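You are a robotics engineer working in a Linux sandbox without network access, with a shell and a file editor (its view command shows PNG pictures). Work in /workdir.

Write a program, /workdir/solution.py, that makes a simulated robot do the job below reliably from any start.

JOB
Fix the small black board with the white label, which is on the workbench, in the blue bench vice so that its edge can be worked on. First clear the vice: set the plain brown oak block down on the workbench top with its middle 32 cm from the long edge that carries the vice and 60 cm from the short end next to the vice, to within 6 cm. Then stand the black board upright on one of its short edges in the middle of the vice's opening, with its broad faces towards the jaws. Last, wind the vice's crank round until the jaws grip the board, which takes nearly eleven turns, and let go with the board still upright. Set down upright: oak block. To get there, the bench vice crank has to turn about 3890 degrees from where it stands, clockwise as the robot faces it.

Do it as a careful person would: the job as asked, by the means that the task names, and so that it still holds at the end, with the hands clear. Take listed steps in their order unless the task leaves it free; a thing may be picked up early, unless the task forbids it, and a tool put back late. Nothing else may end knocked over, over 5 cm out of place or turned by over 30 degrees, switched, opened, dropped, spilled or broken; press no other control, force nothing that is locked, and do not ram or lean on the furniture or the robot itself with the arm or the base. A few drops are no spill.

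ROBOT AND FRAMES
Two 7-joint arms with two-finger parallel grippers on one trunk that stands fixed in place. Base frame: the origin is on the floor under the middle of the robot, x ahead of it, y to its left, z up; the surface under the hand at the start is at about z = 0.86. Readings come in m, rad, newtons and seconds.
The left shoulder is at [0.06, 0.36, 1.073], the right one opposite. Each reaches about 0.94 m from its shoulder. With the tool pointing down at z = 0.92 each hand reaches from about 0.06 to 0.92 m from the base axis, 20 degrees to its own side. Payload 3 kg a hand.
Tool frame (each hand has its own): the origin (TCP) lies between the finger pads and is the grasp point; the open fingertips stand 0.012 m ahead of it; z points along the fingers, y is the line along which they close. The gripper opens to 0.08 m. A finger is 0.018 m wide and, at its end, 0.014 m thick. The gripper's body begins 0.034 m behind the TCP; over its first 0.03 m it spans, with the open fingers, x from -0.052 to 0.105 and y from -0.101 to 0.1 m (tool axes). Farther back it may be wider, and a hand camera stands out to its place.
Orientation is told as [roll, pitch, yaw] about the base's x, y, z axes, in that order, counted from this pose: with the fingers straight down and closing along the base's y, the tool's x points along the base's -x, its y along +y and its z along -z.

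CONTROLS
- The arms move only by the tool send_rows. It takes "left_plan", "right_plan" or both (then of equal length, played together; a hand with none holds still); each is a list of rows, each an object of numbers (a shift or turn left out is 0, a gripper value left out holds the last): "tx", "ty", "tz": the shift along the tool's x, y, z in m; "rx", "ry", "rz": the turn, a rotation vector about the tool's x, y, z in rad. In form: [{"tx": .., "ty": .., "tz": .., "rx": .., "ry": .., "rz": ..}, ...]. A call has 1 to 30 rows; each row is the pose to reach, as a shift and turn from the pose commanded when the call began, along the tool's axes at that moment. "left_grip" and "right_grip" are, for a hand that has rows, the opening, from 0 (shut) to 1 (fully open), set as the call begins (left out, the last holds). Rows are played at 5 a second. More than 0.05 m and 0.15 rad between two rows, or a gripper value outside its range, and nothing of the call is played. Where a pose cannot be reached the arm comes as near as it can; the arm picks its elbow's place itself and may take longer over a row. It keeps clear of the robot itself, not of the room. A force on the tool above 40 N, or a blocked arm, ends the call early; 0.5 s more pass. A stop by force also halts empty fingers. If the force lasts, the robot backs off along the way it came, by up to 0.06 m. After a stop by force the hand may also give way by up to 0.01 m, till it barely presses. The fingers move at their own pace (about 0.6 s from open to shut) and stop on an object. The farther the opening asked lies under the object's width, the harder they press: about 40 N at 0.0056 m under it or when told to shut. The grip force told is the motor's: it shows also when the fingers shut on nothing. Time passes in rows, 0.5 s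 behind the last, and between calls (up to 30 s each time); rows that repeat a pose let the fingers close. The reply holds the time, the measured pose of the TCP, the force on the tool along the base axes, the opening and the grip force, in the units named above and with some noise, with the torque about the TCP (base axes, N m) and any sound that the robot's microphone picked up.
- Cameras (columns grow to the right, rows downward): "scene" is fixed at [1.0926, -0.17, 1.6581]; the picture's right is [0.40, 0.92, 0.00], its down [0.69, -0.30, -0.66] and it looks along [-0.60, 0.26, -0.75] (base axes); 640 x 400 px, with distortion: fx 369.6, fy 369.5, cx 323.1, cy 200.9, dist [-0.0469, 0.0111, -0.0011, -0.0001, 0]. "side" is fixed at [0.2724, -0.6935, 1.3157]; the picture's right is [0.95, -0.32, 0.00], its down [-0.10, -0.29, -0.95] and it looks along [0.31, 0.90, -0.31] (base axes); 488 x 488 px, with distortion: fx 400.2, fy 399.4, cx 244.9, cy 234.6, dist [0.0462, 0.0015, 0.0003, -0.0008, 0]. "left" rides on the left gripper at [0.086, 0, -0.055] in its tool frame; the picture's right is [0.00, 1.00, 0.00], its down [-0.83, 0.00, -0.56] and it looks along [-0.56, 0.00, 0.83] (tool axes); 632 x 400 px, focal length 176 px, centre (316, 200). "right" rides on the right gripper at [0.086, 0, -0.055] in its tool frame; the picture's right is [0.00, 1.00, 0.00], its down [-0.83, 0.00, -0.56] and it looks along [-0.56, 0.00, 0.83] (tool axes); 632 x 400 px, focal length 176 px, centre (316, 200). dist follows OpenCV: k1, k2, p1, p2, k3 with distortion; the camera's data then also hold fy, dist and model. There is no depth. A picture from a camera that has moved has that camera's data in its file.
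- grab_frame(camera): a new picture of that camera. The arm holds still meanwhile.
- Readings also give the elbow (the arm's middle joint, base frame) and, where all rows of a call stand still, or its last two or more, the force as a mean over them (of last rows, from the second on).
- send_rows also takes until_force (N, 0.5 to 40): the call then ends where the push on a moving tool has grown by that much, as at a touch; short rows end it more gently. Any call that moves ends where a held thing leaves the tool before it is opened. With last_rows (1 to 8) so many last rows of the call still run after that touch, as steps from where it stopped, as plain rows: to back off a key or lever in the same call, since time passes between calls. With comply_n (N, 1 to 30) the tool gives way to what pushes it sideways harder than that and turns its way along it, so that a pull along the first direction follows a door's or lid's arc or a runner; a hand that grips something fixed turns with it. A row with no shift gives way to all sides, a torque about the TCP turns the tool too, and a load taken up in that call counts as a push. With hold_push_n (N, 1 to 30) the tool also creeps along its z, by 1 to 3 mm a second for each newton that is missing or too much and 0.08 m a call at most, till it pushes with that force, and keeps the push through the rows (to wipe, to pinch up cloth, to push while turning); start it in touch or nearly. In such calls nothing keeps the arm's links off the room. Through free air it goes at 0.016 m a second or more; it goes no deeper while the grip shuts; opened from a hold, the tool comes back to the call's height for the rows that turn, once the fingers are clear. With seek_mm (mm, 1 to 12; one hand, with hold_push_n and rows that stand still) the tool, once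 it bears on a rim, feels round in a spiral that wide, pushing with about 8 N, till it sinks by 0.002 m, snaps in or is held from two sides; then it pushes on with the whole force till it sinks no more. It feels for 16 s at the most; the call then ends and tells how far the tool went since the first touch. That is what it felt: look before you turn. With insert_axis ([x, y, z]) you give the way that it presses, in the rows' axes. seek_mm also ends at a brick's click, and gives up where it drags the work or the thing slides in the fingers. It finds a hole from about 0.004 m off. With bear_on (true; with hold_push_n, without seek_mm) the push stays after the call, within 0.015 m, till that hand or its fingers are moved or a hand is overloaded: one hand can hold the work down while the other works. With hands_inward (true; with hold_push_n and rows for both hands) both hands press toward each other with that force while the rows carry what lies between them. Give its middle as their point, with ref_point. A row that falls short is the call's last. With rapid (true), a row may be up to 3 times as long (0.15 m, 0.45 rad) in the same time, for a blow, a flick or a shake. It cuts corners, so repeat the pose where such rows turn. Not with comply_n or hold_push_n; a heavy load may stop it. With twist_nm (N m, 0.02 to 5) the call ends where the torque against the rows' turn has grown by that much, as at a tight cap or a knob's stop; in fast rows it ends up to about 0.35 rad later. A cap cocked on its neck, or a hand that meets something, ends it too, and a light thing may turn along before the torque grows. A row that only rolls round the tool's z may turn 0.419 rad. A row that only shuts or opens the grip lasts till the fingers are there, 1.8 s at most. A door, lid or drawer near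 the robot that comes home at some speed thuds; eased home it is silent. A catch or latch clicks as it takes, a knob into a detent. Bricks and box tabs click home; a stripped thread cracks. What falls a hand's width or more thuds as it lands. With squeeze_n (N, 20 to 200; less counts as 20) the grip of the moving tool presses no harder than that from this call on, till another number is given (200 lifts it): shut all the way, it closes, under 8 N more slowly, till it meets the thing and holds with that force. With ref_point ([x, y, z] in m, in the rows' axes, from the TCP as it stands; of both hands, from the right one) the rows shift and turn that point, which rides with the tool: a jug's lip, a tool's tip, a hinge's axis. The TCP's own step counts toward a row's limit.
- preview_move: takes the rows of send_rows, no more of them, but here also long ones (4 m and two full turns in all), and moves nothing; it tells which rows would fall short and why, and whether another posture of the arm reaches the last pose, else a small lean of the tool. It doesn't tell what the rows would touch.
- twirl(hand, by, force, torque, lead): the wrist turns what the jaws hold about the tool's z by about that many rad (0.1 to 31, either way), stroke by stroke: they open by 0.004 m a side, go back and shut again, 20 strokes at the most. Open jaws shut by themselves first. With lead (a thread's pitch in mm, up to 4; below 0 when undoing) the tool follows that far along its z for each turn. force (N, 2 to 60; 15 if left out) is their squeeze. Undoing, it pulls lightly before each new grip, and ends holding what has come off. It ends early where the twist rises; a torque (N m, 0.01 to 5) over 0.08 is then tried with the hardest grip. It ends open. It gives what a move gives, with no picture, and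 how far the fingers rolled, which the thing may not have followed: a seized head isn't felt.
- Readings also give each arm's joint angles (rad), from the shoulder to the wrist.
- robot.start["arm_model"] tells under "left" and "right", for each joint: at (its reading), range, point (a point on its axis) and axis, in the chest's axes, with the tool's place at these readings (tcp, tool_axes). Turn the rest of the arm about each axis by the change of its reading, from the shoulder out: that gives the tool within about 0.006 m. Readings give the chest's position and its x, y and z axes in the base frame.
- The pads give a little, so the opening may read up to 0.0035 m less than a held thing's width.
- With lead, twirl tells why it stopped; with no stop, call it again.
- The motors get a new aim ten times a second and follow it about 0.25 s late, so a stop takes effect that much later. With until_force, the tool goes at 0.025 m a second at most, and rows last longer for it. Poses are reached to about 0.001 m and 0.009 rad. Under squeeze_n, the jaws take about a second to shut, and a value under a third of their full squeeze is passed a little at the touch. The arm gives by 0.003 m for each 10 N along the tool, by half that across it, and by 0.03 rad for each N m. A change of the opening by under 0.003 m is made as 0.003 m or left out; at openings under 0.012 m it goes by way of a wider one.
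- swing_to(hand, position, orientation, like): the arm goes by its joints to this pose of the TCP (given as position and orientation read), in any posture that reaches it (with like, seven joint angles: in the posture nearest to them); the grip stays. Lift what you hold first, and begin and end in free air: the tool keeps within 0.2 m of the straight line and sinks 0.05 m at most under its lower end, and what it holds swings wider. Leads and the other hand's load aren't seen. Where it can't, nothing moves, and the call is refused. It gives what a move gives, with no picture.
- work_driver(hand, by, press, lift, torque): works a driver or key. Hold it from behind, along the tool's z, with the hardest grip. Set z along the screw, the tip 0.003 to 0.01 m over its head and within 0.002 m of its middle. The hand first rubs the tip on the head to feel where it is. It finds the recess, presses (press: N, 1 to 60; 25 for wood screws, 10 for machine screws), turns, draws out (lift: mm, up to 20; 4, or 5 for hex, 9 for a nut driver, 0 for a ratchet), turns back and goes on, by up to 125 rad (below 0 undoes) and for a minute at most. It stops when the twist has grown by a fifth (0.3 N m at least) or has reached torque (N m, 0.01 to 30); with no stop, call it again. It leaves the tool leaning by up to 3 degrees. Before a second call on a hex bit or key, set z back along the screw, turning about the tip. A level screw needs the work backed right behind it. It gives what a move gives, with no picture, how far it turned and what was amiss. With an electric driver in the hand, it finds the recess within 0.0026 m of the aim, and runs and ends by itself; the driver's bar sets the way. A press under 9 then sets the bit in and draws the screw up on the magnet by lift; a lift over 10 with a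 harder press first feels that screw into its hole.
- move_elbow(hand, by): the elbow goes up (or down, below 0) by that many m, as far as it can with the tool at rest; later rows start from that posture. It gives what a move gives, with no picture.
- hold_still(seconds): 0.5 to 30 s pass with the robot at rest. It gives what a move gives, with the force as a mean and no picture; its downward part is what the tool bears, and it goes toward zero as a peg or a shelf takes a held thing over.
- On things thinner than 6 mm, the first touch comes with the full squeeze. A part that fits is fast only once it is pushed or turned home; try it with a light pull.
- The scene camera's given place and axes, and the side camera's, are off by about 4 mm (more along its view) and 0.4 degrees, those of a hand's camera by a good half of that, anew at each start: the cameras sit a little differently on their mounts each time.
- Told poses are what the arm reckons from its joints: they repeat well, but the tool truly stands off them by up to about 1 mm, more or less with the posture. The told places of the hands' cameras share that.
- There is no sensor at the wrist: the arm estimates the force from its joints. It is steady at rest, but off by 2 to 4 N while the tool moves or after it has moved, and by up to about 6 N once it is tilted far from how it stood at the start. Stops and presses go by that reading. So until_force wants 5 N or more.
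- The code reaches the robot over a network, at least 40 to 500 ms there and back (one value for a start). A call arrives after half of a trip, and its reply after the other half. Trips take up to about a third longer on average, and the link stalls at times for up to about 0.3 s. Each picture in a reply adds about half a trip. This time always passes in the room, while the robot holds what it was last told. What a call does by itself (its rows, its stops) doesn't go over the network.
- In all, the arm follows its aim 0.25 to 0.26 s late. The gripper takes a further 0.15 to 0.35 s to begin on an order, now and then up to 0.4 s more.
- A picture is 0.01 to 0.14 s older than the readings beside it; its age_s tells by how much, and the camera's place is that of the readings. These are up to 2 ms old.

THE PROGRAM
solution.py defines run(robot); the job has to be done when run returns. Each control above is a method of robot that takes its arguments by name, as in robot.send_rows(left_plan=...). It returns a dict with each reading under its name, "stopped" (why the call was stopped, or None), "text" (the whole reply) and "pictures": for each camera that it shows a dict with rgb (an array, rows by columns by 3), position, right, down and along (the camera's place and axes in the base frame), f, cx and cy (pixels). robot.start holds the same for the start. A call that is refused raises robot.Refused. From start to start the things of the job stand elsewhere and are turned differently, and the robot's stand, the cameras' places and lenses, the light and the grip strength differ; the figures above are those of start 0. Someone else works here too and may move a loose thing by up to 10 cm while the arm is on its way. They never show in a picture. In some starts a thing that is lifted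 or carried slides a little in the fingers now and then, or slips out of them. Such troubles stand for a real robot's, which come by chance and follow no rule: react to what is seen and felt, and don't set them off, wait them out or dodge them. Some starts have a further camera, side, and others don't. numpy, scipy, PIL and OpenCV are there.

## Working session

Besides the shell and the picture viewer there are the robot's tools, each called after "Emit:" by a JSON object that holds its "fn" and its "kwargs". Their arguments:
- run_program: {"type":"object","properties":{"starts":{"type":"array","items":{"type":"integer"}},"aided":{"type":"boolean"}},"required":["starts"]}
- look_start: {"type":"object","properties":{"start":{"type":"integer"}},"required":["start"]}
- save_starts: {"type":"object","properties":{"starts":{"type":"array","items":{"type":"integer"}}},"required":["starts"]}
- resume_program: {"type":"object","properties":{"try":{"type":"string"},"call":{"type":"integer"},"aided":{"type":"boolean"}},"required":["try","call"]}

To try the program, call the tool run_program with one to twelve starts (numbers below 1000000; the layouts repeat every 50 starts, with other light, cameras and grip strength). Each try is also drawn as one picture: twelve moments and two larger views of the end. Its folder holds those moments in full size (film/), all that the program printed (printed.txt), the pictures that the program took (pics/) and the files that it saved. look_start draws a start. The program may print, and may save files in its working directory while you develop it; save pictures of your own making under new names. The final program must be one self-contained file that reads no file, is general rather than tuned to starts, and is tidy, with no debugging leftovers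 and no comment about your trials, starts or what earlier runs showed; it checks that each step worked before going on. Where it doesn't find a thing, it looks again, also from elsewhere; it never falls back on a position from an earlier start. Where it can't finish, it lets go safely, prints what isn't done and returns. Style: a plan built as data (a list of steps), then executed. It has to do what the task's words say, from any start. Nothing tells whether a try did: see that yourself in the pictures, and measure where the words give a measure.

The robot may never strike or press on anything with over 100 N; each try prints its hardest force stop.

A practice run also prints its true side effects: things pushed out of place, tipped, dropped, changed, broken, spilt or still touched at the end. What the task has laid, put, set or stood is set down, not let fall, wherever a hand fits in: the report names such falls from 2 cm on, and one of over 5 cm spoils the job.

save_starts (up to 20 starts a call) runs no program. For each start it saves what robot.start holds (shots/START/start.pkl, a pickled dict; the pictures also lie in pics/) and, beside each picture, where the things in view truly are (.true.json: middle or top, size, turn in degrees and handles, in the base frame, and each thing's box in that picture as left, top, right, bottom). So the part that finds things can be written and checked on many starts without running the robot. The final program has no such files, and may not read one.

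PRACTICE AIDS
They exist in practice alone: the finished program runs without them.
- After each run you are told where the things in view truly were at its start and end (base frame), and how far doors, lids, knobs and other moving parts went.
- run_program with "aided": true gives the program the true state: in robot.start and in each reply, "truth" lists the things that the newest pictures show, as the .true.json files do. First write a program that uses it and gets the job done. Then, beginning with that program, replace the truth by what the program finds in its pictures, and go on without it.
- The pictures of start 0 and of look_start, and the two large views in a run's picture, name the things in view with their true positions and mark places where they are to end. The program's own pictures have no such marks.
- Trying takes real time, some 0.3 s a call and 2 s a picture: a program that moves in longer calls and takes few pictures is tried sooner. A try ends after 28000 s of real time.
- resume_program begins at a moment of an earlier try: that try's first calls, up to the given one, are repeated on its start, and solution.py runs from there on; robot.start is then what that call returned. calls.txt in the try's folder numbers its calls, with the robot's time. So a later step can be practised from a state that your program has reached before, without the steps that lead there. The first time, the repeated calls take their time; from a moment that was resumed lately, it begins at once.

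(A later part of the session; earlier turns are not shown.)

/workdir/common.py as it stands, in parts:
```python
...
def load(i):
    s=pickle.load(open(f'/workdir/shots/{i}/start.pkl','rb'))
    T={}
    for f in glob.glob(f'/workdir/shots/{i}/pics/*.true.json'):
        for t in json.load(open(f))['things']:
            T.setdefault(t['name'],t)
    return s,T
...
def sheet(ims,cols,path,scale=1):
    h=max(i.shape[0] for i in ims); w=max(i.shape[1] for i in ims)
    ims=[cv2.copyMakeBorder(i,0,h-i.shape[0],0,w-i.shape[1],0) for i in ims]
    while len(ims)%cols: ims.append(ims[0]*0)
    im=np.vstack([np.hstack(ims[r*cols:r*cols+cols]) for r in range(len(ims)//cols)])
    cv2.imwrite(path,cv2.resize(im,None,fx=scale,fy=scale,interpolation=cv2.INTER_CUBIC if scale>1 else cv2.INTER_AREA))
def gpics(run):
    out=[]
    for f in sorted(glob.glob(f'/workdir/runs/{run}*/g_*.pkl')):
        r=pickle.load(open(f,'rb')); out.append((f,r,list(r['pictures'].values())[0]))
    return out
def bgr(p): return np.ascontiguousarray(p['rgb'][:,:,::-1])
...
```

```bash
cd /workdir && cat dev/parts/30_kin.py dev/parts/40_robot.py dev/parts/50_plan.py
```

```text
# ---------------------------------------------------------------- kinematics and clearance

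class Chain:
    """One arm's kinematics, worked for many postures (n, 7) at once."""

    def __init__(self, model, chest, side):
        self.side = side
        self.zero = np.array(model["at"])
        self.low, self.high = np.array(model["range"]).T
        self.low[[3, 5]] = 0.55, 0.0  # the elbow and the wrist never quite straighten
        self.points = apply(chest, model["point"])
        self.axes = np.array(model["axis"]) @ chest[:3, :3].T
        self.axes /= np.linalg.norm(self.axes, axis=1, keepdims=True)
        self.skews = np.cross(np.eye(3), self.axes[:, None])
        tool_axes = Rotation.from_matrix(np.transpose(model["tool_axes"]))
        self.tool = chest @ shift(*model["tcp"]) @ turn(tool_axes.as_rotvec())

    def forward(self, joints):
        """The tool's poses, and a point on each joint's axis with that axis."""
        link = np.tile(np.eye(4), (len(joints), 1, 1))
        points, axes = [], []
        for point, axis, skew, angle in zip(self.points, self.axes, self.skews, (joints - self.zero).T):
            points.append(link[:, :3, :3] @ point + place(link))
            axes.append(link[:, :3, :3] @ axis)
            sine, cosine = np.sin(angle)[:, None, None], np.cos(angle)[:, None, None]
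            link[:, :3, :3] = link[:, :3, :3] @ (np.eye(3) + sine * skew + (1 - cosine) * (skew @ skew))
            link[:, :3, 3] = points[-1] - link[:, :3, :3] @ point
        return link @ self.tool, np.stack(points, 1), np.stack(axes, 1)

    def solve(self, goals, joints, rounds, margin=0.0):
        """Least joint motion towards the goal poses; gives the postures and what they fall short by."""
        for left in range(rounds, -1, -1):
            tool, points, axes = self.forward(joints)
            twist = rotation_vector(goals[:, :3, :3] @ tool[:, :3, :3].transpose(0, 2, 1))
            error = np.hstack([place(goals) - place(tool), 0.3 * twist])
            if not left:
                return joints, np.linalg.norm(error, axis=1)
            effect = np.concatenate([np.cross(axes, place(tool)[:, None] - points), 0.3 * axes], 2)
            normal = effect.transpose(0, 2, 1) @ effect + 1e-4 * np.eye(6)
            change = (effect @ np.linalg.solve(normal, error[..., None]))[..., 0]
            change /= np.maximum(1, np.abs(change).max(1, keepdims=True) / 0.5)
            joints = np.clip(joints + change, self.low + margin, self.high - margin)

    def seeds(self, goals):
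        """Elbow-up postures (n, k, 7) to solve from, with the elbow and the wrist turned variously."""
        offset = place(goals) - self.points[0]
        bearing = np.arctan2(offset[:, 1], offset[:, 0]) * self.axes[0, 2]
        postures = np.array([(-swivel, 0.5, 1.2 * swivel, 1.7, 0, 1.2, roll)
                             for swivel in (-0.6, 0, 0.6) for roll in (-2.6, -0.8, 1.0)])
        return postures + bearing[:, None, None] * np.eye(7)[0]

    def balls(self, joints):
        """Centres (n, k, 3) and radii (k) of balls that cover the hand and forearm, then the upper arm."""
        tool, points, axes = self.forward(joints)
        shoulder, elbow, wrist = points[:, 0], points[:, 3], points[:, 5]
        back = axes[:, 4] * np.sign(((elbow - wrist) * axes[:, 4]).sum(1, keepdims=True))
        strut = -self.side * axes[:, 5]
        forearm = [(0, 0.082, 0.052), (0, 0.03, 0.055), (0, -0.015, 0.055), (0.07, 0.09, 0.035),
                   (0.14, 0.075, 0.04), (0.2, 0.02, 0.06), (0.28, 0, 0.062), (0.36, 0, 0.065)]
        parts = [(wrist + along * back + aside * strut, radius) for along, aside, radius in forearm]
        parts += [(elbow + aside * axes[:, 3], 0.068) for aside in (-0.05, 0.05)]
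        parts += [((shoulder + points[:, 2]) / 2, 0.07)]
        parts += [(shoulder + aside * axes[:, 1], 0.07) for aside in (-0.06, 0.06)]
        parts += [(shoulder - depth * Z, 0.075) for depth in (0.1, 0.2, 0.28)]
        centres = np.concatenate([apply(tool, HAND_BALLS[:, :3]), np.stack([c for c, _ in parts], 1)], 1)
        return centres, np.append(HAND_BALLS[:, 3], [radius for _, radius in parts])




# ---------------------------------------------------------------- the arms

class Arm:
    """One arm's readings and motions. Both arms share one dict of the newest readings."""

    def __init__(self, robot, readings, name):
        self.robot, self.readings, self.name = robot, readings, name
        chest_axes = Rotation.from_matrix(np.transpose(readings["chest axes"]))
        chest = shift(*readings["chest position"]) @ turn(chest_axes.as_rotvec())
        self.chain = Chain(readings["arm_model"][name], chest, 1 if name == "left" else -1)
        self.aim = self.pose

    def read(self, key):
        return np.array(self.readings[f"{self.name}_{key}"])

    @property
    def pose(self):
        orientation = Rotation.from_euler("xyz", self.read("orientation"))
        return shift(*self.read("position")) @ turn(orientation.as_rotvec()) @ lean(0)

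    @property
    def joints(self):
        return self.read("joint angles")

    @property
    def opening(self):
        return float(self.read("grip_width"))

    def call(self, control, **arguments):
        reply = getattr(self.robot, control)(**arguments)
        self.readings.update(reply)
        return reply

    def play(self, poses, opening=None, **options):
        """Pass through the poses, one a row. Gives the reason for an early stop, else None."""
        if opening is not None:
            options[f"{self.name}_grip"] = opening / FULL_OPENING
        for first in range(0, len(poses), ROWS_PER_CALL):
            part = np.array(poses[first:first + ROWS_PER_CALL])
            steps = inverse(self.aim) @ part
            rows = [dict(zip(("tx", "ty", "tz", "rx", "ry", "rz"), row))
                    for row in np.hstack([place(steps), rotation_vector(steps)]).tolist()]
            stopped = self.call("send_rows", **{f"{self.name}_plan": rows}, **options)["stopped"]
            self.aim = self.pose if stopped else part[-1]
            if stopped:
                return stopped
        return None

    def move(self, *keys, step=0.03, **options):
        """Go in straight lines through the key poses, and insist on arriving."""
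        stopped = self.play(densify([self.aim, *keys], step, ROW_TURN), **options)
        if not stopped and apart(self.pose, self.aim)[0] > 0.0015:
            self.aim = self.pose
            stopped = self.play(densify([self.aim, keys[-1]], step, ROW_TURN))
        distance, angle = apart(self.pose, keys[-1])
        if stopped or distance > 0.005 or angle > 0.05:
            self.aim = self.pose
            raise Trouble(f"the {self.name} arm ended {distance * 1000:.0f} mm short ({stopped or 'no stop'})")

    def touch(self, goal, force=TOUCH_FORCE):
        """Creep towards the goal pose; tells whether the tool met something on the way."""
        return self.play(densify([self.aim, goal], 0.003, ROW_TURN), until_force=force) is not None

    def grip(self, opening, **options):
        self.play([self.aim] * 4, opening, **options)

    def swing(self, posture, goal):
        orientation = Rotation.from_matrix((goal @ lean(0))[:3, :3]).as_euler("xyz")
        try:
            stopped = self.call("swing_to", hand=self.name, position=place(goal).tolist(),
                                orientation=orientation.tolist(), like=posture.tolist())["stopped"]
        except self.robot.Refused as refusal:
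            stopped = str(refusal)
        self.aim = self.pose
        if stopped:
            raise Trouble(f"the {self.name} arm could not swing over ({stopped})")


# ---------------------------------------------------------------- choosing arm, posture and route

Choice = namedtuple("Choice", "keys detail cost", defaults=(None, 0.0))
Route = namedtuple("Route", "arm posture keys detail score")


def finger_balls(opening):
    return np.array([(0, side * (opening / 2 + out), z, radius) for side in (-1, 1)
                     for out, z, radius in ((0.007, 0.003, 0.010), (0.012, -0.018, 0.012))])


class Planner:
    """Knows what stands in the room, and picks routes that suit the joints and keep clear."""

    def __init__(self, arms):
        self.arms = arms
        self.boxes = {"pedestal": PEDESTAL}
        self.tickets = count()

    def other(self, arm):
        return self.arms[arm is self.arms[0]]

    def clearance(self, arm, joints, other_joints, tips, ignore=()):
        """The least gap at each posture. Tips are balls in the tool's frame that may touch the work."""
        centres, radii = arm.chain.balls(joints)
        moving, base = slice(0, -BASE_BALLS), slice(-BASE_BALLS, None)
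        other_centres, other_radii = self.other(arm).chain.balls(other_joints[None])
        gaps = [ball_gaps(centres[:, moving], radii[moving], other_centres, other_radii),
                ball_gaps(centres[:, :-INNER_BALLS], radii[:-INNER_BALLS], centres[:, base], radii[base])]
        tip_centres = apply(arm.chain.forward(joints)[0], tips[:, :3])
        for name, box in self.boxes.items():
            if name not in ignore:
                gaps.append((box.distance(centres[:, moving]) - radii[moving]).min(1))
                if name not in SUPPORTS:
                    gaps.append((box.distance(tip_centres) - tips[:, 3]).min(1))
        return np.min(gaps, 0)

    def routes(self, choices, tips, ignore=(), floor=-np.inf):
        """Clear ways for an arm to follow the key poses of one of the choices, the best first."""
        if not choices:
            return
        keys = np.array([choice.keys for choice in choices]).swapaxes(0, 1)
        paths = [keys[:1]]
        for starts, ends in zip(keys, keys[1:]):
            distance, angle = apart(starts, ends)
            paths.append(blend(starts, ends, round(max(1, distance.max() / 0.04, angle.max() / 0.2))))
        queue = [(choices[owner].cost - score, False, next(self.tickets), arm, track, choices[owner])
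                 for arm in self.arms for owner, track, score in zip(*self.track(arm, np.concatenate(paths)))]
        heapq.heapify(queue)
        while queue and -queue[0][0] > floor:
            cost, checked, ticket, arm, track, choice = heapq.heappop(queue)
            if checked:
                yield Route(arm, track[0], choice.keys, choice.detail, -cost)
            elif (gap := self.clearance(arm, track, PARKED, tips, ignore).min()) > LEAST_GAP:
                heapq.heappush(queue, (cost + 20 * max(0, AMPLE_GAP - gap), True, ticket, arm, track, choice))

    def best_route(self, *arguments, **options):
        return next(self.routes(*arguments, **options), None)

    @staticmethod
    def track(arm, paths):
        """Follows paths (steps, n, 4, 4) from several postures; scores those that get through."""
        chain = arm.chain
        seeds = np.concatenate([chain.seeds(paths[0]), np.tile(arm.joints, (paths.shape[1], 1, 1))], 1)
        owners = np.repeat(np.arange(len(seeds)), seeds.shape[1])
        joints, miss = chain.solve(paths[0, owners], seeds.reshape(-1, 7), 25, 0.2)
        tracks = joints[:, None]
        for goals in paths[1:]:
            owners, tracks = owners[miss < 0.001], tracks[miss < 0.001]
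            if not len(owners):
                return owners, tracks, np.zeros(0)
            joints, miss = chain.solve(goals[owners], tracks[:, -1], 3)
            tracks = np.concatenate([tracks, joints[:, None]], 1)
        margin = np.minimum(tracks - chain.low, chain.high - tracks).min((1, 2))
        stride = np.abs(np.diff(tracks, axis=1)).max((1, 2))
        oddness = np.abs(tracks - HOME)[..., [2, 4]].max(1).sum(1)
        scores = 1.5 * np.minimum(margin, 0.35) - np.maximum(stride, 0.25) - 0.06 * oddness
        scores -= 0.03 * np.abs(tracks[:, 0] - arm.joints).max(1)
        good = (miss < 0.001) & (margin > 0.06) & (stride < 0.6)
        return owners[good], tracks[good], scores[good]

    def way(self, arm, goal):
        """Postures to swing through on the way to the goal posture."""
        start = arm.joints
        spread = np.random.default_rng(0).normal(size=(300, 7)) * np.linspace(0, 0.9, 300)[:, None]
        vias = np.clip((start + goal) / 2 + spread, arm.chain.low + 0.1, arm.chain.high - 0.1)
        lengths = np.linalg.norm(vias - start, axis=1) + np.linalg.norm(vias - goal, axis=1)
        part = np.linspace(0, 1, 15)[:, None]
        tips = finger_balls(FULL_OPENING)
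        for via in vias[np.argsort(lengths)]:
            track = np.vstack([start + part * (via - start), via + part * (goal - via)])
            gaps = self.clearance(arm, track, self.other(arm).joints, tips)
            from_ends = np.minimum(np.abs(track - start).max(1), np.abs(track - goal).max(1))
            if (gaps > np.minimum(min(gaps[0], gaps[-1]) - 0.003 + 0.08 * from_ends, 0.05)).all():
                corners = [start, goal] if np.allclose(via, (start + goal) / 2) else [start, via, goal]
                return [posture for a, b in zip(corners, corners[1:])
                        for posture in np.linspace(a, b, 2 + int(np.abs((b - a)[:6]).max() / 0.9))[1:]]
        raise Trouble(f"no clear way was found for the {arm.name} arm")

    def is_hemmed_in(self, arm):
        tips = apply(arm.pose, finger_balls(FULL_OPENING)[:, :3])
        return min(box.distance(tips).min() for box in self.boxes.values()) < 0.04

    def free_radius(self, points, ignore):
        """How far points just over the bench are from all that stands on it."""
        return np.min([box.distance(points) for name, box in self.boxes.items() if name not in ("bench", *ignore)], 0)

    def room_for(self, box, ignore):
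        outline = grid((-1, -0.5, 0, 0.5, 1), (-1, 0, 1), (-0.8,)) * box.half
        return self.free_radius(apply(box.pose, outline), ignore).min()

    def slides(self, start, spots, ignore):
        """Those spots to which the board can be slid, each with a point to pass through on the way."""
        wanted = np.linalg.norm(BOARD.half) + 0.012
        least = min(wanted, self.free_radius(start[None], ignore)[0] - 0.001)
        spots = spots[self.free_radius(spots, ignore) > wanted]
        part = np.linspace(0, 1, 20)[:, None]
        for goal in spots:
            vias = np.vstack([(start + goal) / 2, spots])
            first = self.free_radius(start + part * (vias[:, None] - start), ignore).min(1) > least
            second = self.free_radius(goal + part * (vias[:, None] - goal), ignore).min(1) > wanted - 0.004
            lengths = np.linalg.norm(vias - start, axis=1) + np.linalg.norm(vias - goal, axis=1)
            lengths[1:] += 0.01
            lengths[~(first & second)] = np.inf
            if np.isfinite(lengths.min()):
                yield vias[lengths.argmin()], goal, lengths.min()
```

```bash
cd /workdir && cat dev/parts/55_routes.py dev/parts/70_job.py
```

```text
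# ---------------------------------------------------------------- key poses of the motions

def up(pose, height):
    return shift(z=height) @ pose


def back(pose, distance):
    return pose @ shift(z=-distance)


def level(position, yaw):
    return shift(*position) @ turn(Z, yaw)


def yaw_of(pose):
    return heading(pose[:3, 0])


def oak_keys(oak, goal, end, tilt, spin):
    """Stand off, grasp across the width, lift, cross over, set down and draw away."""
    hold = turn(Z, end) @ shift(z=0.008) @ lean(tilt)
    grasp, rest = oak @ hold, level(goal, yaw_of(oak) + spin) @ hold
    height = max(grasp[2, 3], rest[2, 3] + JAW_TOP) + 0.035
    return [up(grasp, 0.085), grasp, up(grasp, height - grasp[2, 3]), up(rest, height - rest[2, 3]),
            rest, up(rest, 0.12)]


def board_hold(tilt):
    """The tool in the board's frame: near the end that goes up, leaning towards the other end."""
    return shift(0.035, 0, BOARD.half[2]) @ lean(-tilt)


def standing(vice):
    """The board upright in the middle of the open jaws."""
    return vice @ shift(z=SLIDE_TOP + BOARD.half[0]) @ turn(Y, -90 * DEG)


def board_keys(board, vice, end, tilt, long_way):
    """Stand off, grasp, lift, turn upright on the way, come down into the vice and draw away."""
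    grasp, rest = board @ turn(Z, end) @ board_hold(tilt), standing(vice) @ board_hold(tilt)
    spin = wrap(yaw_of(vice) - yaw_of(board) - end)
    spin -= long_way * np.copysign(2 * np.pi, spin)
    over = up(rest, 0.085)
    middle = level([*(place(grasp) + place(over))[:2] / 2, over[2, 3]], yaw_of(board) + end + spin / 2) @ lean(0)
    return [up(grasp, 0.06), grasp, up(grasp, 0.135), middle, over, rest, up(back(rest, 0.035), 0.06)]


def slide_keys(stations, facing, tilt, short):
    """Stand off, set the fingertips on the board, take it through the stations and lift off."""
    tip = 0.012 * np.cos(tilt) + 0.009 * abs(np.sin(tilt))
    hold = turn(Z, facing) @ shift(-short * np.sign(tilt), 0, BOARD.half[2] + tip) @ lean(tilt)
    keys = [station @ hold for station in stations]
    return [back(keys[0], 0.07), *keys, up(keys[-1], 0.10)]


def on_handle(vice, phase, roll, tilt, flip):
    """The tool across the crank's handle; the phase grows clockwise as the robot sees it."""
    handle = shift(CRANK_GRIP_X, -CRANK_RADIUS * np.cos(phase), CRANK_HEIGHT - CRANK_RADIUS * np.sin(phase))
    return vice @ handle @ turn(X, roll) @ lean(tilt) @ turn(Z, flip)


def crank_keys(vice, phase, span, roll, tilt, flip):
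    """Stand off, then one turn in strokes; the hand rolls with the handle and back between strokes."""
    keys = [on_handle(vice, phase + (stroke + part) * span, roll + part * span, tilt, flip)
            for stroke in range(round(2 * np.pi / span)) for part in (0, 0.5, 1)]
    return [back(keys[0], 0.06), *keys]


def view_keys(point, distance, facing, tilt):
    """The tool placed so that its camera has the point in the clear upper middle of its picture."""
    tool = level(point, facing) @ lean(tilt)
    return [tool @ shift(*-(HAND_CAMERA + distance * CLEAR_SIGHT))] * 2


def choices(build, *ranges, cost=lambda *detail: 0.0):
    return [Choice(build(*detail), detail, cost(*detail)) for detail in product(*ranges)]


def crank_pose(vice, phase):
    return vice @ shift(z=CRANK_HEIGHT) @ turn(X, phase)


# ---------------------------------------------------------------- the job

class Job:
    """What is known about the scene, and the actions that the plan is made of."""

    def __init__(self, robot):
        readings = dict(robot.start)
        self.arms = [Arm(robot, readings, name) for name in HANDS]
        self.planner = Planner(self.arms)
        self.sight = Sight(self.arms, readings["pictures"])
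        self.vice = self.oak_goal = None
        self.poses = dict.fromkeys(THINGS)
        self.phase = self.wound = 0.0
        self.gripped = self.finished = False
        self.way_back = None

    # ------------------------------------------------------------ moving and looking

    def swing(self, arm, posture, goal=None):
        way = self.planner.way(arm, posture)
        poses = arm.chain.forward(np.array(way))[0]
        if goal is not None:
            poses[-1] = goal
        for posture, pose in zip(way, poses):
            arm.swing(posture, pose)

    def park(self, arm):
        if np.abs(arm.joints - PARKED).max() > 0.25:
            self.swing(arm, PARKED)

    def enter(self, route, opening=FULL_OPENING):
        """Bring the route's arm to its first key pose, with the other arm out of the way."""
        if route is None:
            raise Trouble("no arm has a clear way for this")
        self.park(self.planner.other(route.arm))
        self.swing(route.arm, route.posture, route.keys[0])
        if abs(route.arm.opening - opening) > 0.003:
            route.arm.grip(opening)
        return route.arm

    def view(self, point, distance, facings=(0, -45, 45, -90, 90)):
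        """Take a hand's camera to look at a point."""
        yaw = yaw_of(self.vice)
        options = choices(lambda facing, tilt: view_keys(point, distance, yaw + facing, tilt),
                          np.radians(facings), np.radians([-15, 5, 25]),
                          cost=lambda facing, tilt: 0.3 * abs(facing) + 0.5 * abs(tilt + 15 * DEG))
        return self.sight.look(self.enter(self.planner.best_route(options, finger_balls(FULL_OPENING))))

    def place_vice(self, vice, bench=BENCH):
        self.vice = vice
        self.planner.boxes.update({name: box.at(vice) for name, box in {**VICE, "bench": bench}.items()})
        self.place_crank(self.phase)

    def place_crank(self, phase):
        self.phase = phase
        self.planner.boxes.update({name: box.at(crank_pose(self.vice, phase)) for name, box in CRANK.items()})

    def note(self, thing, pose):
        self.poses[thing] = pose
        self.planner.boxes.pop(thing, None)
        if pose is not None:
            self.planner.boxes[thing] = THINGS[thing].at(pose)

    def spot(self, thing, views):
        """Find a loose thing in pictures just taken; where they don't show it, look from elsewhere."""
        last = self.poses[thing]
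        stations = [] if last is None else [(place(last), 0.28, (0, -45, 45)), (place(last), 0.22, (-90, 90, -60, 60))]
        stations += [(point, 0.34) for point in apply(self.vice, SEARCH_POINTS)]
        for station in [None, *stations]:
            try:
                views = views if station is None else [self.view(*station), self.sight.look_from_scene()]
            except Trouble:
                continue
            pose = self.sight.find(thing, views, self.vice, last, self.poses) if views else None
            if pose is not None:
                self.note(thing, pose)
                self.planner.boxes["clutter"] = self.sight.clutter(self.vice, self.poses)
                return station is None
        self.note(thing, None)
        raise Trouble(f"the {thing} is nowhere to be seen")

    def confirm(self, thing, arm, within):
        """Look again from where the arm stands, in case the thing is not where the route has it."""
        expected = self.poses[thing]
        if not self.spot(thing, [self.sight.look(arm)]):
            raise Trouble(f"the {thing} was not where it had been")
        distance, angle = apart(expected, self.poses[thing])
        if distance > within or angle > 15 * within:
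            raise Trouble(f"the {thing} lies {distance * 1000:.0f} mm and {angle / DEG:.0f} degrees from where it was seen")

    # ------------------------------------------------------------ holding things

    def take(self, arm, thing, width):
        arm.grip(0.0)
        if abs(arm.opening - width) > 0.005:
            raise Trouble(f"the fingers shut to {arm.opening * 1000:.0f} mm instead of on the {thing}")
        self.way_back = arm.aim

    def set_down(self, arm, rest, slack):
        """Lower what the hand holds until it is felt to stand, within slack of the expected height."""
        arm.move(up(rest, slack), step=0.015)
        if not arm.touch(up(rest, -slack)) or arm.opening < 0.01:
            raise Trouble("nothing was felt under the load" if arm.opening > 0.01 else "the load slipped out")

    def release(self, arm, away):
        arm.grip(FULL_OPENING)
        self.way_back = None
        arm.move(up(arm.aim, 0.002), away, step=0.015)

    def let_go(self):
        """After trouble: put a load back where it was taken, open the fingers and draw away."""
        for arm in self.arms:
            if self.way_back is not None and arm.opening > 0.01 and arm.read("grip_force") > 8:
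                height = max(arm.pose[2, 3], self.way_back[2, 3] + 0.03)
                arm.play(densify([arm.aim, up(arm.aim, height - arm.aim[2, 3]),
                                  up(self.way_back, height - self.way_back[2, 3]), up(self.way_back, 0.03)],
                                 0.02, ROW_TURN))
                arm.touch(up(arm.aim, -0.06))
            if arm.opening < FULL_OPENING - 0.003:
                arm.grip(FULL_OPENING)
            if self.planner.is_hemmed_in(arm):
                arm.play(densify([arm.aim, up(back(arm.aim, 0.03), 0.015), up(back(arm.aim, 0.04), 0.06)], 0.015, ROW_TURN))
            arm.aim = arm.pose
        self.way_back = None

    # ------------------------------------------------------------ the steps

    def survey(self):
        """Find the vice roughly in the first pictures, then measure it and the bench from close by."""
        self.place_vice(self.sight.find_vice())
        self.note("oak block", self.vice @ shift(z=JAW_TOP + OAK.half[2]))
        views = [self.view(point, 0.34) for point in apply(self.vice, SEARCH_POINTS[:2])]
        vice, edge, end = self.sight.measure(self.vice, views)
        self.phase = self.sight.crank_phase(vice, views)
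        self.place_vice(vice, Box.spanning((edge, edge + 0.64), (-2.0, 1.0), (-BENCH_HEIGHT, 0.0)))
        for thing in THINGS:
            self.spot(thing, views)
        self.oak_goal = apply(vice, [(edge + OAK_FROM_EDGE, end - np.copysign(OAK_FROM_END, end), OAK.half[2])])[0]

    def move_oak(self):
        if self.poses["oak block"] is None:
            self.spot("oak block", [])
        oak = self.poses["oak block"]
        if oak[2, 2] < 0.9:
            raise Trouble("the oak block has tipped over")
        nudges = [np.zeros(3), *(0.025 * turn(Z, angle)[:3, 0] for angle in np.arange(8) * 45 * DEG)]

        def cost(nudge, end, tilt, spin):
            room = self.planner.room_for(OAK.at(level(self.oak_goal + nudge, yaw_of(oak) + spin)), OAK_BOXES)
            return 0.05 * abs(spin) + 0.1 * abs(tilt) + 4 * np.linalg.norm(nudge) + 30 * max(0, 0.04 - room)

        options = choices(lambda nudge, *detail: oak_keys(oak, self.oak_goal + nudge, *detail),
                          nudges, (0, np.pi), np.radians([-20, 0, 15, 30]), np.radians([-90, -45, 0, 45, 90]), cost=cost)
        route = self.planner.best_route(options, finger_balls(FULL_OPENING), OAK_BOXES)
        if route and not self.board_is_standing() and self.poses["black board"] is not None:
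            nudge, _, _, spin = route.detail
            self.planner.boxes["oak's place"] = OAK.at(level(self.oak_goal + nudge, yaw_of(oak) + spin))
            if not (self.plan_pick() or self.plan_slide("oak block")) and (slide := self.plan_slide("oak's place")):
                return self.slide_board(slide)
        arm = self.enter(route)
        self.confirm("oak block", arm, 0.02)
        nudge, *detail = route.detail
        standoff, grasp, lifted, over, rest, away = oak_keys(self.poses["oak block"], self.oak_goal + nudge, *detail)
        arm.move(standoff, up(grasp, 0.045))
        if arm.touch(grasp, 10.0):
            raise Trouble("a finger met something on the way down to the oak block")
        self.take(arm, "oak block", 2 * OAK.half[1])
        try:
            arm.move(lifted, step=0.015)
            arm.move(over)
            self.set_down(arm, rest, 0.025)
        finally:
            self.note("oak block", arm.pose @ inverse(grasp) @ self.poses["oak block"])
        self.release(arm, away)
        self.spot("oak block", [self.sight.look(arm)])
        self.planner.boxes["oak's place"] = self.planner.boxes["oak block"]

    def plan_pick(self):
        board = self.poses["black board"]
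        options = choices(lambda *detail: board_keys(board, self.vice, *detail),
                          (0, np.pi), np.radians([34, 40, 46]), (0, 1), cost=lambda end, tilt, long_way: 0.1 * long_way)
        return self.planner.best_route(options, finger_balls(FULL_OPENING), THINGS, floor=-0.35)

    def plan_slide(self, absent):
        """A route that slides the board to where it can be picked up, as if one thing were absent."""
        board, ignore = self.poses["black board"], ("black board", absent)
        picks = []
        for via, goal, length in self.planner.slides(place(board), apply(self.vice, SLIDE_SPOTS), ignore):
            for spin, end in product(np.radians([-90, -60, -30, 0, 30, 60]), (0, np.pi)):
                stations = [level(via, yaw_of(board)), level(goal, yaw_of(board) + spin)]
                if self.planner.room_for(BOARD.at(stations[-1]), THINGS) > 0.03:
                    keys = board_keys(stations[-1], self.vice, end, 40 * DEG, 0)
                    picks.append(Choice(keys, stations, 0.7 * length + 0.08 * abs(spin)))
        tried = set()
        for pick in self.planner.routes(picks, finger_balls(FULL_OPENING), THINGS, floor=-0.7):
            if id(pick.detail) not in tried and len(tried) < 25:
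                tried.add(id(pick.detail))
                holds = choices(lambda stations, *hold: slide_keys([board, *stations], *hold), [pick.detail],
                                np.arange(18) * 20 * DEG, np.radians([-36, -27, -15, 0, 15, 25]), (0, 0.02),
                                cost=lambda stations, facing, tilt, short: 0.2 * abs(tilt) + 3 * short)
                if route := self.planner.best_route(holds, finger_balls(SLIDE_OPENING), ignore, floor=-0.65):
                    return route
        return None

    def stand_board(self):
        if self.poses["black board"] is None:
            self.spot("black board", [])
        route = self.plan_pick()
        if route is None:
            return self.slide_board(self.plan_slide("oak's place"))
        arm = self.enter(route)
        self.confirm("black board", arm, 0.02)
        arm.move(up(board_keys(self.poses["black board"], self.vice, *route.detail)[1], 0.03))
        self.confirm("black board", arm, 0.01)
        _, grasp, lifted, middle, over, rest, away = board_keys(self.poses["black board"], self.vice, *route.detail)
        arm.move(up(grasp, 0.024))
        if not arm.touch(up(grasp, -0.012)) or arm.pose[2, 3] > grasp[2, 3] + 0.008:
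            raise Trouble("the fingertips did not come down on the bench beside the board")
        arm.move(up(arm.aim, 0.001))
        self.take(arm, "black board", 2 * BOARD.half[1])
        hold = inverse(arm.pose) @ self.poses["black board"] @ turn(Z, route.detail[0])
        try:
            self.sight.held(self.sight.look(arm), hold)
            arm.move(lifted, step=0.02)
            arm.move(middle, over)
            hold = self.sight.held(self.sight.look(arm), hold)
            rest = standing(self.vice) @ inverse(hold)
            arm.move(up(rest, 0.085))
            self.set_down(arm, rest, 0.012)
            self.sight.held(self.sight.look(arm), hold)
        finally:
            self.note("black board", arm.pose @ hold)
        self.release(arm, up(back(rest, 0.035), 0.06))
        self.spot("black board", [self.sight.look(arm)])

    def slide_board(self, route):
        """Draw the board over the bench with the fingertips to where it can be picked up."""
        arm = self.enter(route)
        self.confirm("black board", arm, 0.02)
        way, *hold = route.detail
        _, contact, *stations, _ = slide_keys([self.poses["black board"], *way], *hold)
        arm.move(up(contact, 0.015), opening=SLIDE_OPENING)
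        if not arm.touch(up(contact, -0.008)):
            raise Trouble("the fingertips did not meet the board")
        down = (-Z @ arm.aim[:3, :3]).tolist()
        stations = [up(station, arm.aim[2, 3] - contact[2, 3]) for station in stations]
        stopped = arm.play(densify([arm.aim, *stations], 0.012, 0.07), hold_push_n=8, insert_axis=down)
        arm.aim = arm.pose
        self.note("black board", way[-1])
        if stopped:
            raise Trouble(f"sliding the board was stopped ({stopped})")
        arm.move(up(arm.aim, 0.10), step=0.02)
        arm.grip(FULL_OPENING)
        self.spot("black board", [self.sight.look(arm)])

    def wind(self):
        self.gripped = True

    def finish(self):
        for arm in self.arms:
            self.park(arm)
        self.finished = True

    # ------------------------------------------------------------ the checks

    def is_surveyed(self):
        return self.oak_goal is not None

    def oak_is_placed(self):
        oak = self.poses["oak block"]
        return (self.is_surveyed() and oak is not None and oak[2, 2] > 0.98
                and np.linalg.norm(place(oak) - self.oak_goal) < OAK_TOLERANCE)

    def board_is_standing(self):
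        if self.poses["black board"] is None:
            return False
        board = inverse(self.vice) @ self.poses["black board"]
        return abs(board[2, 0]) > 0.99 and abs(board[0, 2]) > 0.95 and abs(board[1, 3]) < 0.012 and abs(board[0, 3]) < 0.04

    def board_is_gripped(self):
        return self.gripped and self.board_is_standing()

    def hands_are_clear(self):
        return self.finished


Step = namedtuple("Step", "aim action is_done")
PLAN = [
    Step("find the vice, the bench's edges and the things", Job.survey, Job.is_surveyed),
    Step("set the oak block down at its place", Job.move_oak, Job.oak_is_placed),
    Step("stand the black board in the vice", Job.stand_board, Job.board_is_standing),
    Step("wind the crank until the jaws grip the board", Job.wind, Job.board_is_gripped),
    Step("take the hands clear", Job.finish, Job.hands_are_clear),
]


def run(robot):
    """Works at the first step of the plan that is not yet seen to be done, until none is left."""
    job = Job(robot)
    attempts = dict.fromkeys(PLAN, 0)
    while pending := [step for step in PLAN if not step.is_done(job)]:
        step = pending[0]
        attempts[step] += 1
        if attempts[step] > MOST_ATTEMPTS:
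            print("Not done:", "; ".join(step.aim for step in pending))
            return
        print("Step:", step.aim)
        try:
            step.action(job)
        except (Trouble, robot.Refused) as trouble:
            print("Trouble:", trouble)
            job.let_go()
    print("The board stands gripped in the vice, and the oak block is at its place.")
```

```bash
cd /workdir && cat dev/truth_sight.py common.py dev/off.py dev/e5.py
```

```text
import pickle
np.set_printoptions(precision=3, suppress=True, linewidth=190)
NAMES = {"oak block": "oak block for the vice", "black board": "finish sample"}
class Many:
    def __init__(s, boxes): s.boxes = boxes
    def distance(s, p): return np.min([b.distance(p) for b in s.boxes], 0)
class Sight:
    def __init__(s, arms, pictures):
        s.arms = arms; s.rd = arms[0].readings; s.all = {}; s.k = 0; s.note(); s.save(pictures, 'start')
    def note(s):
        s.now = {t['name']: t for t in s.rd.get('truth') or []}; s.all.update(s.now)
    def save(s, pics, tag):
        s.k += 1
        d = {k: v for k, v in s.rd.items() if k not in ('pictures', 'text')}; d['pictures'] = pics; d['all'] = dict(s.all)
        pickle.dump(d, open(f'g_{s.k:02d}_{tag}.pkl', 'wb'))
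    def grab(s, name):
        import inspect
        r = s.arms[0].call('grab_frame', camera=name); s.note()
        s.save(r['pictures'], name + '_' + inspect.stack()[2].function); return dict(s.now)
    def look(s, arm): return s.grab(arm.name)
    def look_from_scene(s): return s.grab('scene')
    def find_vice(s):
        v = s.all['vice throat']; return level([*v['top'][:2], 0.86], v['yaw'] * DEG)
    def measure(s, vice, views): return vice, -0.09, 0.18
    def crank_phase(s, vice, views): return 0.0
    def clutter(s, vice, poses):
        b = [Box.spanning((-0.05, 0.17), (-0.625, -0.535), (0, 0.05)).at(vice)]
        for n in ('rubber mallet', 'tape measure'):
            t = s.all.get(n)
            if t and 'size' in t: b.append(Box(level(t['centre'], t['yaw'] * DEG), np.array(t['size']) / 2))
        return Many(b)
    def find(s, thing, views, vice, last, poses):
        t = next((v[NAMES[thing]] for v in views[::-1] if NAMES[thing] in v), None)
        if t is None: return None
        print('   truth %.0f' % s.rd['clock'], thing, t['centre'], t['yaw'], t['tilt'], t['foot_top_z'])
        if thing == 'black board' and t['tilt'] > 80:
            return shift(*t['centre']) @ shift(*-place(standing(vice))) @ standing(vice)
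        yaw = t['yaw'] * DEG
        if last is not None and abs(wrap(yaw - yaw_of(last))) > np.pi / 2: yaw += np.pi
        return level(t['centre'], yaw) @ turn(X, t['tilt'] * DEG)
    def held(s, view, hold):
        t = view.get('finish sample'); arm = max(s.arms, key=lambda a: a.read('grip_force'))
        e = arm.pose @ hold
        print('   held %.0f' % s.rd['clock'], t and (1000 * (t['centre'] - place(e)), t['tilt'], round(np.degrees(np.arccos(abs(e[2, 2]))), 1)), arm.opening, arm.read('grip_force'))
        return hold

_enter = Job.enter
def enter(self, route, *a):
    if route: print('   route', route.arm.name, 'score %.2f' % route.score, [np.round(d, 2) for d in route.detail], route.posture)
    return _enter(self, route, *a)
Job.enter = enter
_play = Arm.play
def play(self, poses, *a, **k):
    r = _play(self, poses, *a, **k)
    if r or 'reach' in self.readings['text'] or 'leant' in self.readings['text'] or 'sound' in self.readings['text'] or 'heard' in self.readings['text']:
        print('   stop %.0f' % self.readings['clock'], (r or '')[:70], place(self.pose), self.opening, [l for l in self.readings['text'].split('\n') if any(w in l for w in ('reach', 'leant', 'sound', 'heard'))])
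    return r
Arm.play = play
import pickle, json, glob, numpy as np, cv2
def load(i):
    s=pickle.load(open(f'/workdir/shots/{i}/start.pkl','rb'))
    T={}
    for f in glob.glob(f'/workdir/shots/{i}/pics/*.true.json'):
        for t in json.load(open(f))['things']:
            T.setdefault(t['name'],t)
    return s,T
from scipy.spatial.transform import Rotation as Rot
def proj(p,P):
    P=np.atleast_2d(np.asarray(P,float))-np.asarray(p['position'])
    z=P@np.asarray(p['along']); x=P@np.asarray(p['right'])/z; y=P@np.asarray(p['down'])/z
    if 'dist' in p:
        k1,k2,p1,p2,k3=p['dist']; r=x*x+y*y; g=1+k1*r+k2*r*r+k3*r**3
        x,y=x*g+2*p1*x*y+p2*(r+2*x*x), y*g+p1*(r+2*y*y)+2*p2*x*y
    return np.stack([p['f']*x+p['cx'],p.get('fy',p['f'])*y+p['cy']],1)
def ortho(p,o,ex,ey,xr,yr,res):
    xs=np.arange(xr[0],xr[1],res); ys=np.arange(yr[0],yr[1],res)
    X,Y=np.meshgrid(xs,ys)
    P=np.asarray(o)+X[...,None]*np.asarray(ex)+Y[...,None]*np.asarray(ey)
    uv=proj(p,P.reshape(-1,3)).reshape(X.shape+(2,)).astype(np.float32)-0.5
    return cv2.remap(np.ascontiguousarray(p['rgb'][:,:,::-1]),uv[...,0],uv[...,1],cv2.INTER_CUBIC)
def grid(im,xr,yr,res,step=0.02):
    im=im.copy(); o=im.copy()
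    for x in np.arange(np.ceil(xr[0]/step)*step,xr[1],step):
        u=int(round((x-xr[0])/res)); cv2.line(o,(u,0),(u,im.shape[0]),(0,255,255),1); cv2.putText(im,'%d'%round(x*1000),(u+1,12),0,0.35,(0,255,0),1)
    for y in np.arange(np.ceil(yr[0]/step)*step,yr[1],step):
        v=int(round((y-yr[0])/res)); cv2.line(o,(0,v),(im.shape[1],v),(0,255,255),1); cv2.putText(im,'%d'%round(y*1000),(1,v-2),0,0.35,(0,255,0),1)
    return cv2.addWeighted(im,0.75,o,0.25,0)
def sheet(ims,cols,path,scale=1):
    h=max(i.shape[0] for i in ims); w=max(i.shape[1] for i in ims)
    ims=[cv2.copyMakeBorder(i,0,h-i.shape[0],0,w-i.shape[1],0) for i in ims]
    while len(ims)%cols: ims.append(ims[0]*0)
    im=np.vstack([np.hstack(ims[r*cols:r*cols+cols]) for r in range(len(ims)//cols)])
    cv2.imwrite(path,cv2.resize(im,None,fx=scale,fy=scale,interpolation=cv2.INTER_CUBIC if scale>1 else cv2.INTER_AREA))
def gpics(run):
    out=[]
    for f in sorted(glob.glob(f'/workdir/runs/{run}*/g_*.pkl')):
        r=pickle.load(open(f,'rb')); out.append((f,r,list(r['pictures'].values())[0]))
    return out
def bgr(p): return np.ascontiguousarray(p['rgb'][:,:,::-1])
def vframe(T):
    v=T['vice throat']; a=np.radians(round(v['yaw'])); M=np.eye(4); M[:3,:3]=Rot.from_euler('z',a).as_matrix(); M[:3,3]=np.array(v['top'])*[1,1,0]+[0,0,0.86]; return M
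def bframe(t):
    M=np.eye(4); M[:3,:3]=Rot.from_euler('z',np.radians(t['yaw'])).as_matrix(); M[:3,3]=t['centre']; return M
def ap(M,P): return np.asarray(P,float)@M[:3,:3].T+M[:3,3]
import sys,time,glob; sys.path.insert(0,'/workdir')
import common as cm
for f in sorted(glob.glob('/workdir/dev/parts/*.py')): exec(compile(open(f).read(),f,'exec'))
np.set_printoptions(precision=2,suppress=True,linewidth=190)
def setup(i):
    s,T=cm.load(i); V=cm.vframe(T); rd=dict(s); arms=[Arm(None,rd,h) for h in HANDS]; P=Planner(arms)
    P.boxes.update({k:b.at(V) for k,b in VICE.items()}); P.boxes['bench']=BENCH.at(V); P.boxes.update({k:b.at(V@shift(z=CRANK_HEIGHT)) for k,b in CRANK.items()})
    return s,T,V,P
def report(P,r,tips,ignore=()):
    if r is None: return 'NONE'
    path=np.concatenate([[r.keys[0]],densify(list(r.keys),0.04,0.2)]); q=r.posture[None]; Q=[]
    for g in path: q,_=r.arm.chain.solve(g[None],q,3); Q.append(q[0])
    Q=np.array(Q); c=r.arm.chain
    return '%s %s sc %.2f mar %.2f str %.2f gap %.3f q0 %s q1 %s'%(r.arm.name,r.detail,r.score,np.minimum(Q-c.low,c.high-Q).min(),np.abs(np.diff(Q,axis=0)).max(),P.clearance(r.arm,Q,PARKED,tips,ignore).min(),Q[0],Q[-1])
np.set_printoptions(precision=3,suppress=True,linewidth=190)
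def cpose(V,ph,roll,tilt,flip):
    return V@shift(-0.192,-CRANK_RADIUS*np.cos(ph),CRANK_HEIGHT-CRANK_RADIUS*np.sin(ph))@turn(X,roll)@lean(tilt)@turn(Z,flip)
def run(robot):
    rd=dict(robot.start); arms=[Arm(robot,rd,h) for h in HANDS]; P=Planner(arms)
    V=shift(0.59,0.22,0.86)
    P.boxes.update({k:b.at(V) for k,b in VICE.items()}); P.boxes['bench']=BENCH.at(V); P.boxes['crank']=CRANK_SWEEP.at(V)
    def go(a,q,goal=None):
        w=P.way(a,q)
        for p in w: a.swing(p,goal if goal is not None and p is w[-1] else a.chain.forward(p[None])[0][0])
        print('swung',a.name,len(w),a.joints-q)
    span=60; ch=[]
    for tilt,flip,r0 in product((30,45,60,75),(0,180),range(-135,121,15)):
        keys=[]
        for k in range(360//span):
            keys+=[cpose(V,(k*span+a)*DEG,(r0+a)*DEG,tilt*DEG,flip*DEG) for a in (0,span/2,span)]
        ch.append(Choice([keys[0]@shift(0,0,-0.07)]+keys,(tilt,flip,r0)))
    r=P.best_route(ch,finger_balls(0.04)); a=r.arm; print(a.name,r.detail,r.score,r.posture)
    go(P.other(a),PARKED); go(a,r.posture,r.keys[0]); a.move(r.keys[1],opening=0.04,step=0.02)
    tilt,flip,r0=np.radians(r.detail); ph=0; S=span*DEG
    def st(tag):
        t={x['name']:x for x in rd['truth']}; c=t.get('bench vice crank',{}).get('now'); b=t.get('finish sample',{})
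        rad=np.array([0,-np.cos(ph),-np.sin(ph)]); tan=np.cross(X,rad); B=np.array([X,rad,tan])
        print(tag,'t %.0f ph %.0f'%(rd['clock'],ph/DEG),c,'F(x,r,t)',B@a.read('force'),'d',1000*B@(place(a.pose)-place(a.aim)),'w',a.opening,a.read('grip_force'),'q',a.joints,b.get('centre'),b.get('tilt'),b.get('yaw'),rd['stopped'])
    while ph<3950*DEG:
        s=S if ph<3779*DEG else 15*DEG
        a.play([a.aim],0.0)
        if ph<400*DEG or ph>3700*DEG: st('shut')
        n=int(np.ceil(s/0.135))
        stop=a.play([cpose(V,ph+s*i/n,r0+s*i/n,tilt,flip) for i in range(1,n+1)]); ph+=s
        if round(ph/DEG)%360==0 or ph>3779*DEG: a.call('grab_frame',camera='scene')
        st('turn')
        a.play([a.aim]*3+[cpose(V,ph,r0+s*i/n,tilt,flip) for i in range(n-1,-1,-1)],0.034)
        if ph<400*DEG or ph>3700*DEG: st('open')
        if stop: break
    a.move(a.aim@shift(0,0,-0.07)); a.call('grab_frame',camera='scene'); st('end')
```

```bash
cd /workdir && ls runs && ls runs/008_start14 runs/008_start0 && python -c "
import common as cm
g=cm.gpics('008_start0')
print([f.split('/')[-1] for f,_,_ in g])
s,T=cm.load(0)
for k,p in s['pictures'].items(): print(k,{a:(b if a!='rgb' else b.shape) for a,b in p.items()})
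ims=[cm.bgr(p) for f,r,p in g]
cm.sheet(ims[:12],3,'v/a.png',1)
"
```

```text
003_start2
004_start2
005_start2
006_start2
007_start2
008_start0
008_start14
008_start30
008_start7
008_start8
008_start9
runs/008_start0:
calls.txt
film
film.png
g_01_start.pkl
g_02_left_view.pkl
g_03_left_view.pkl
g_04_right_confirm.pkl
g_05_right_confirm.pkl
g_06_left_confirm.pkl
g_07_left_slide_board.pkl
g_08_right_confirm.pkl
g_09_right_confirm.pkl
g_10_right_stand_board.pkl
g_11_right_stand_board.pkl
g_12_right_stand_board.pkl
g_13_right_stand_board.pkl
pics
printed.txt
solution.py

runs/008_start14:
calls.txt
film
film.png
g_01_start.pkl
g_02_right_view.pkl
g_03_right_view.pkl
g_04_right_confirm.pkl
g_05_right_move_oak.pkl
g_06_right_confirm.pkl
g_07_right_confirm.pkl
g_08_right_stand_board.pkl
g_09_right_confirm.pkl
g_10_right_confirm.pkl
g_11_right_slide_board.pkl
g_12_right_confirm.pkl
g_13_right_confirm.pkl
g_14_right_stand_board.pkl
g_15_right_stand_board.pkl
g_16_right_stand_board.pkl
g_17_right_stand_board.pkl
pics
printed.txt
solution.py
['g_01_start.pkl', 'g_02_left_view.pkl', 'g_03_left_view.pkl', 'g_04_right_confirm.pkl', 'g_05_right_confirm.pkl', 'g_06_left_confirm.pkl', 'g_07_left_slide_board.pkl', 'g_08_right_confirm.pkl', 'g_09_right_confirm.pkl', 'g_10_right_stand_board.pkl', 'g_11_right_stand_board.pkl', 'g_12_right_stand_board.pkl', 'g_13_right_stand_board.pkl']
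scene {'position': array([ 1.0926, -0.17  ,  1.6581]), 'right': array([0.4003, 0.9164, 0.    ]), 'down': array([ 0.6882, -0.3007, -0.6602]), 'along': array([-0.605 ,  0.2643, -0.751 ]), 'f': 369.6, 'cx': 323.1, 'cy': 200.9, 'fy': 369.5, 'dist': array([-0.0469,  0.0111, -0.0011, -0.0001,  0.    ]), 'model': 'radial', 'age_s': 0.069, 'rgb': (400, 640, 3)}
right {'position': array([ 0.3957, -0.0677,  1.2482]), 'right': array([4.e-04, 1.e+00, 1.e-04]), 'down': array([ 8.268e-01, -3.000e-04,  5.625e-01]), 'along': array([ 5.625e-01, -2.000e-04, -8.268e-01]), 'f': 175.9, 'cx': 316.0, 'cy': 200.0, 'age_s': 0.031, 'rgb': (400, 632, 3)}
left {'position': array([0.4518, 0.4016, 1.2554]), 'right': array([0.0013, 1.    , 0.0016]), 'down': array([ 0.8271, -0.0019,  0.562 ]), 'along': array([ 5.620e-01,  6.000e-04, -8.271e-01]), 'f': 175.9, 'cx': 316.0, 'cy': 200.0, 'age_s': 0.022, 'rgb': (400, 632, 3)}
side {'position': array([ 0.2724, -0.6935,  1.3157]), 'right': array([ 0.946 , -0.3243,  0.    ]), 'down': array([-0.0993, -0.2896, -0.952 ]), 'along': array([ 0.3087,  0.9005, -0.3061]), 'f': 400.2, 'cx': 244.9, 'cy': 234.6, 'fy': 399.4, 'dist': array([ 0.0462,  0.0015,  0.0003, -0.0008,  0.    ]), 'model': 'radial', 'age_s': 0.11, 'rgb': (488, 488, 3)}
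```

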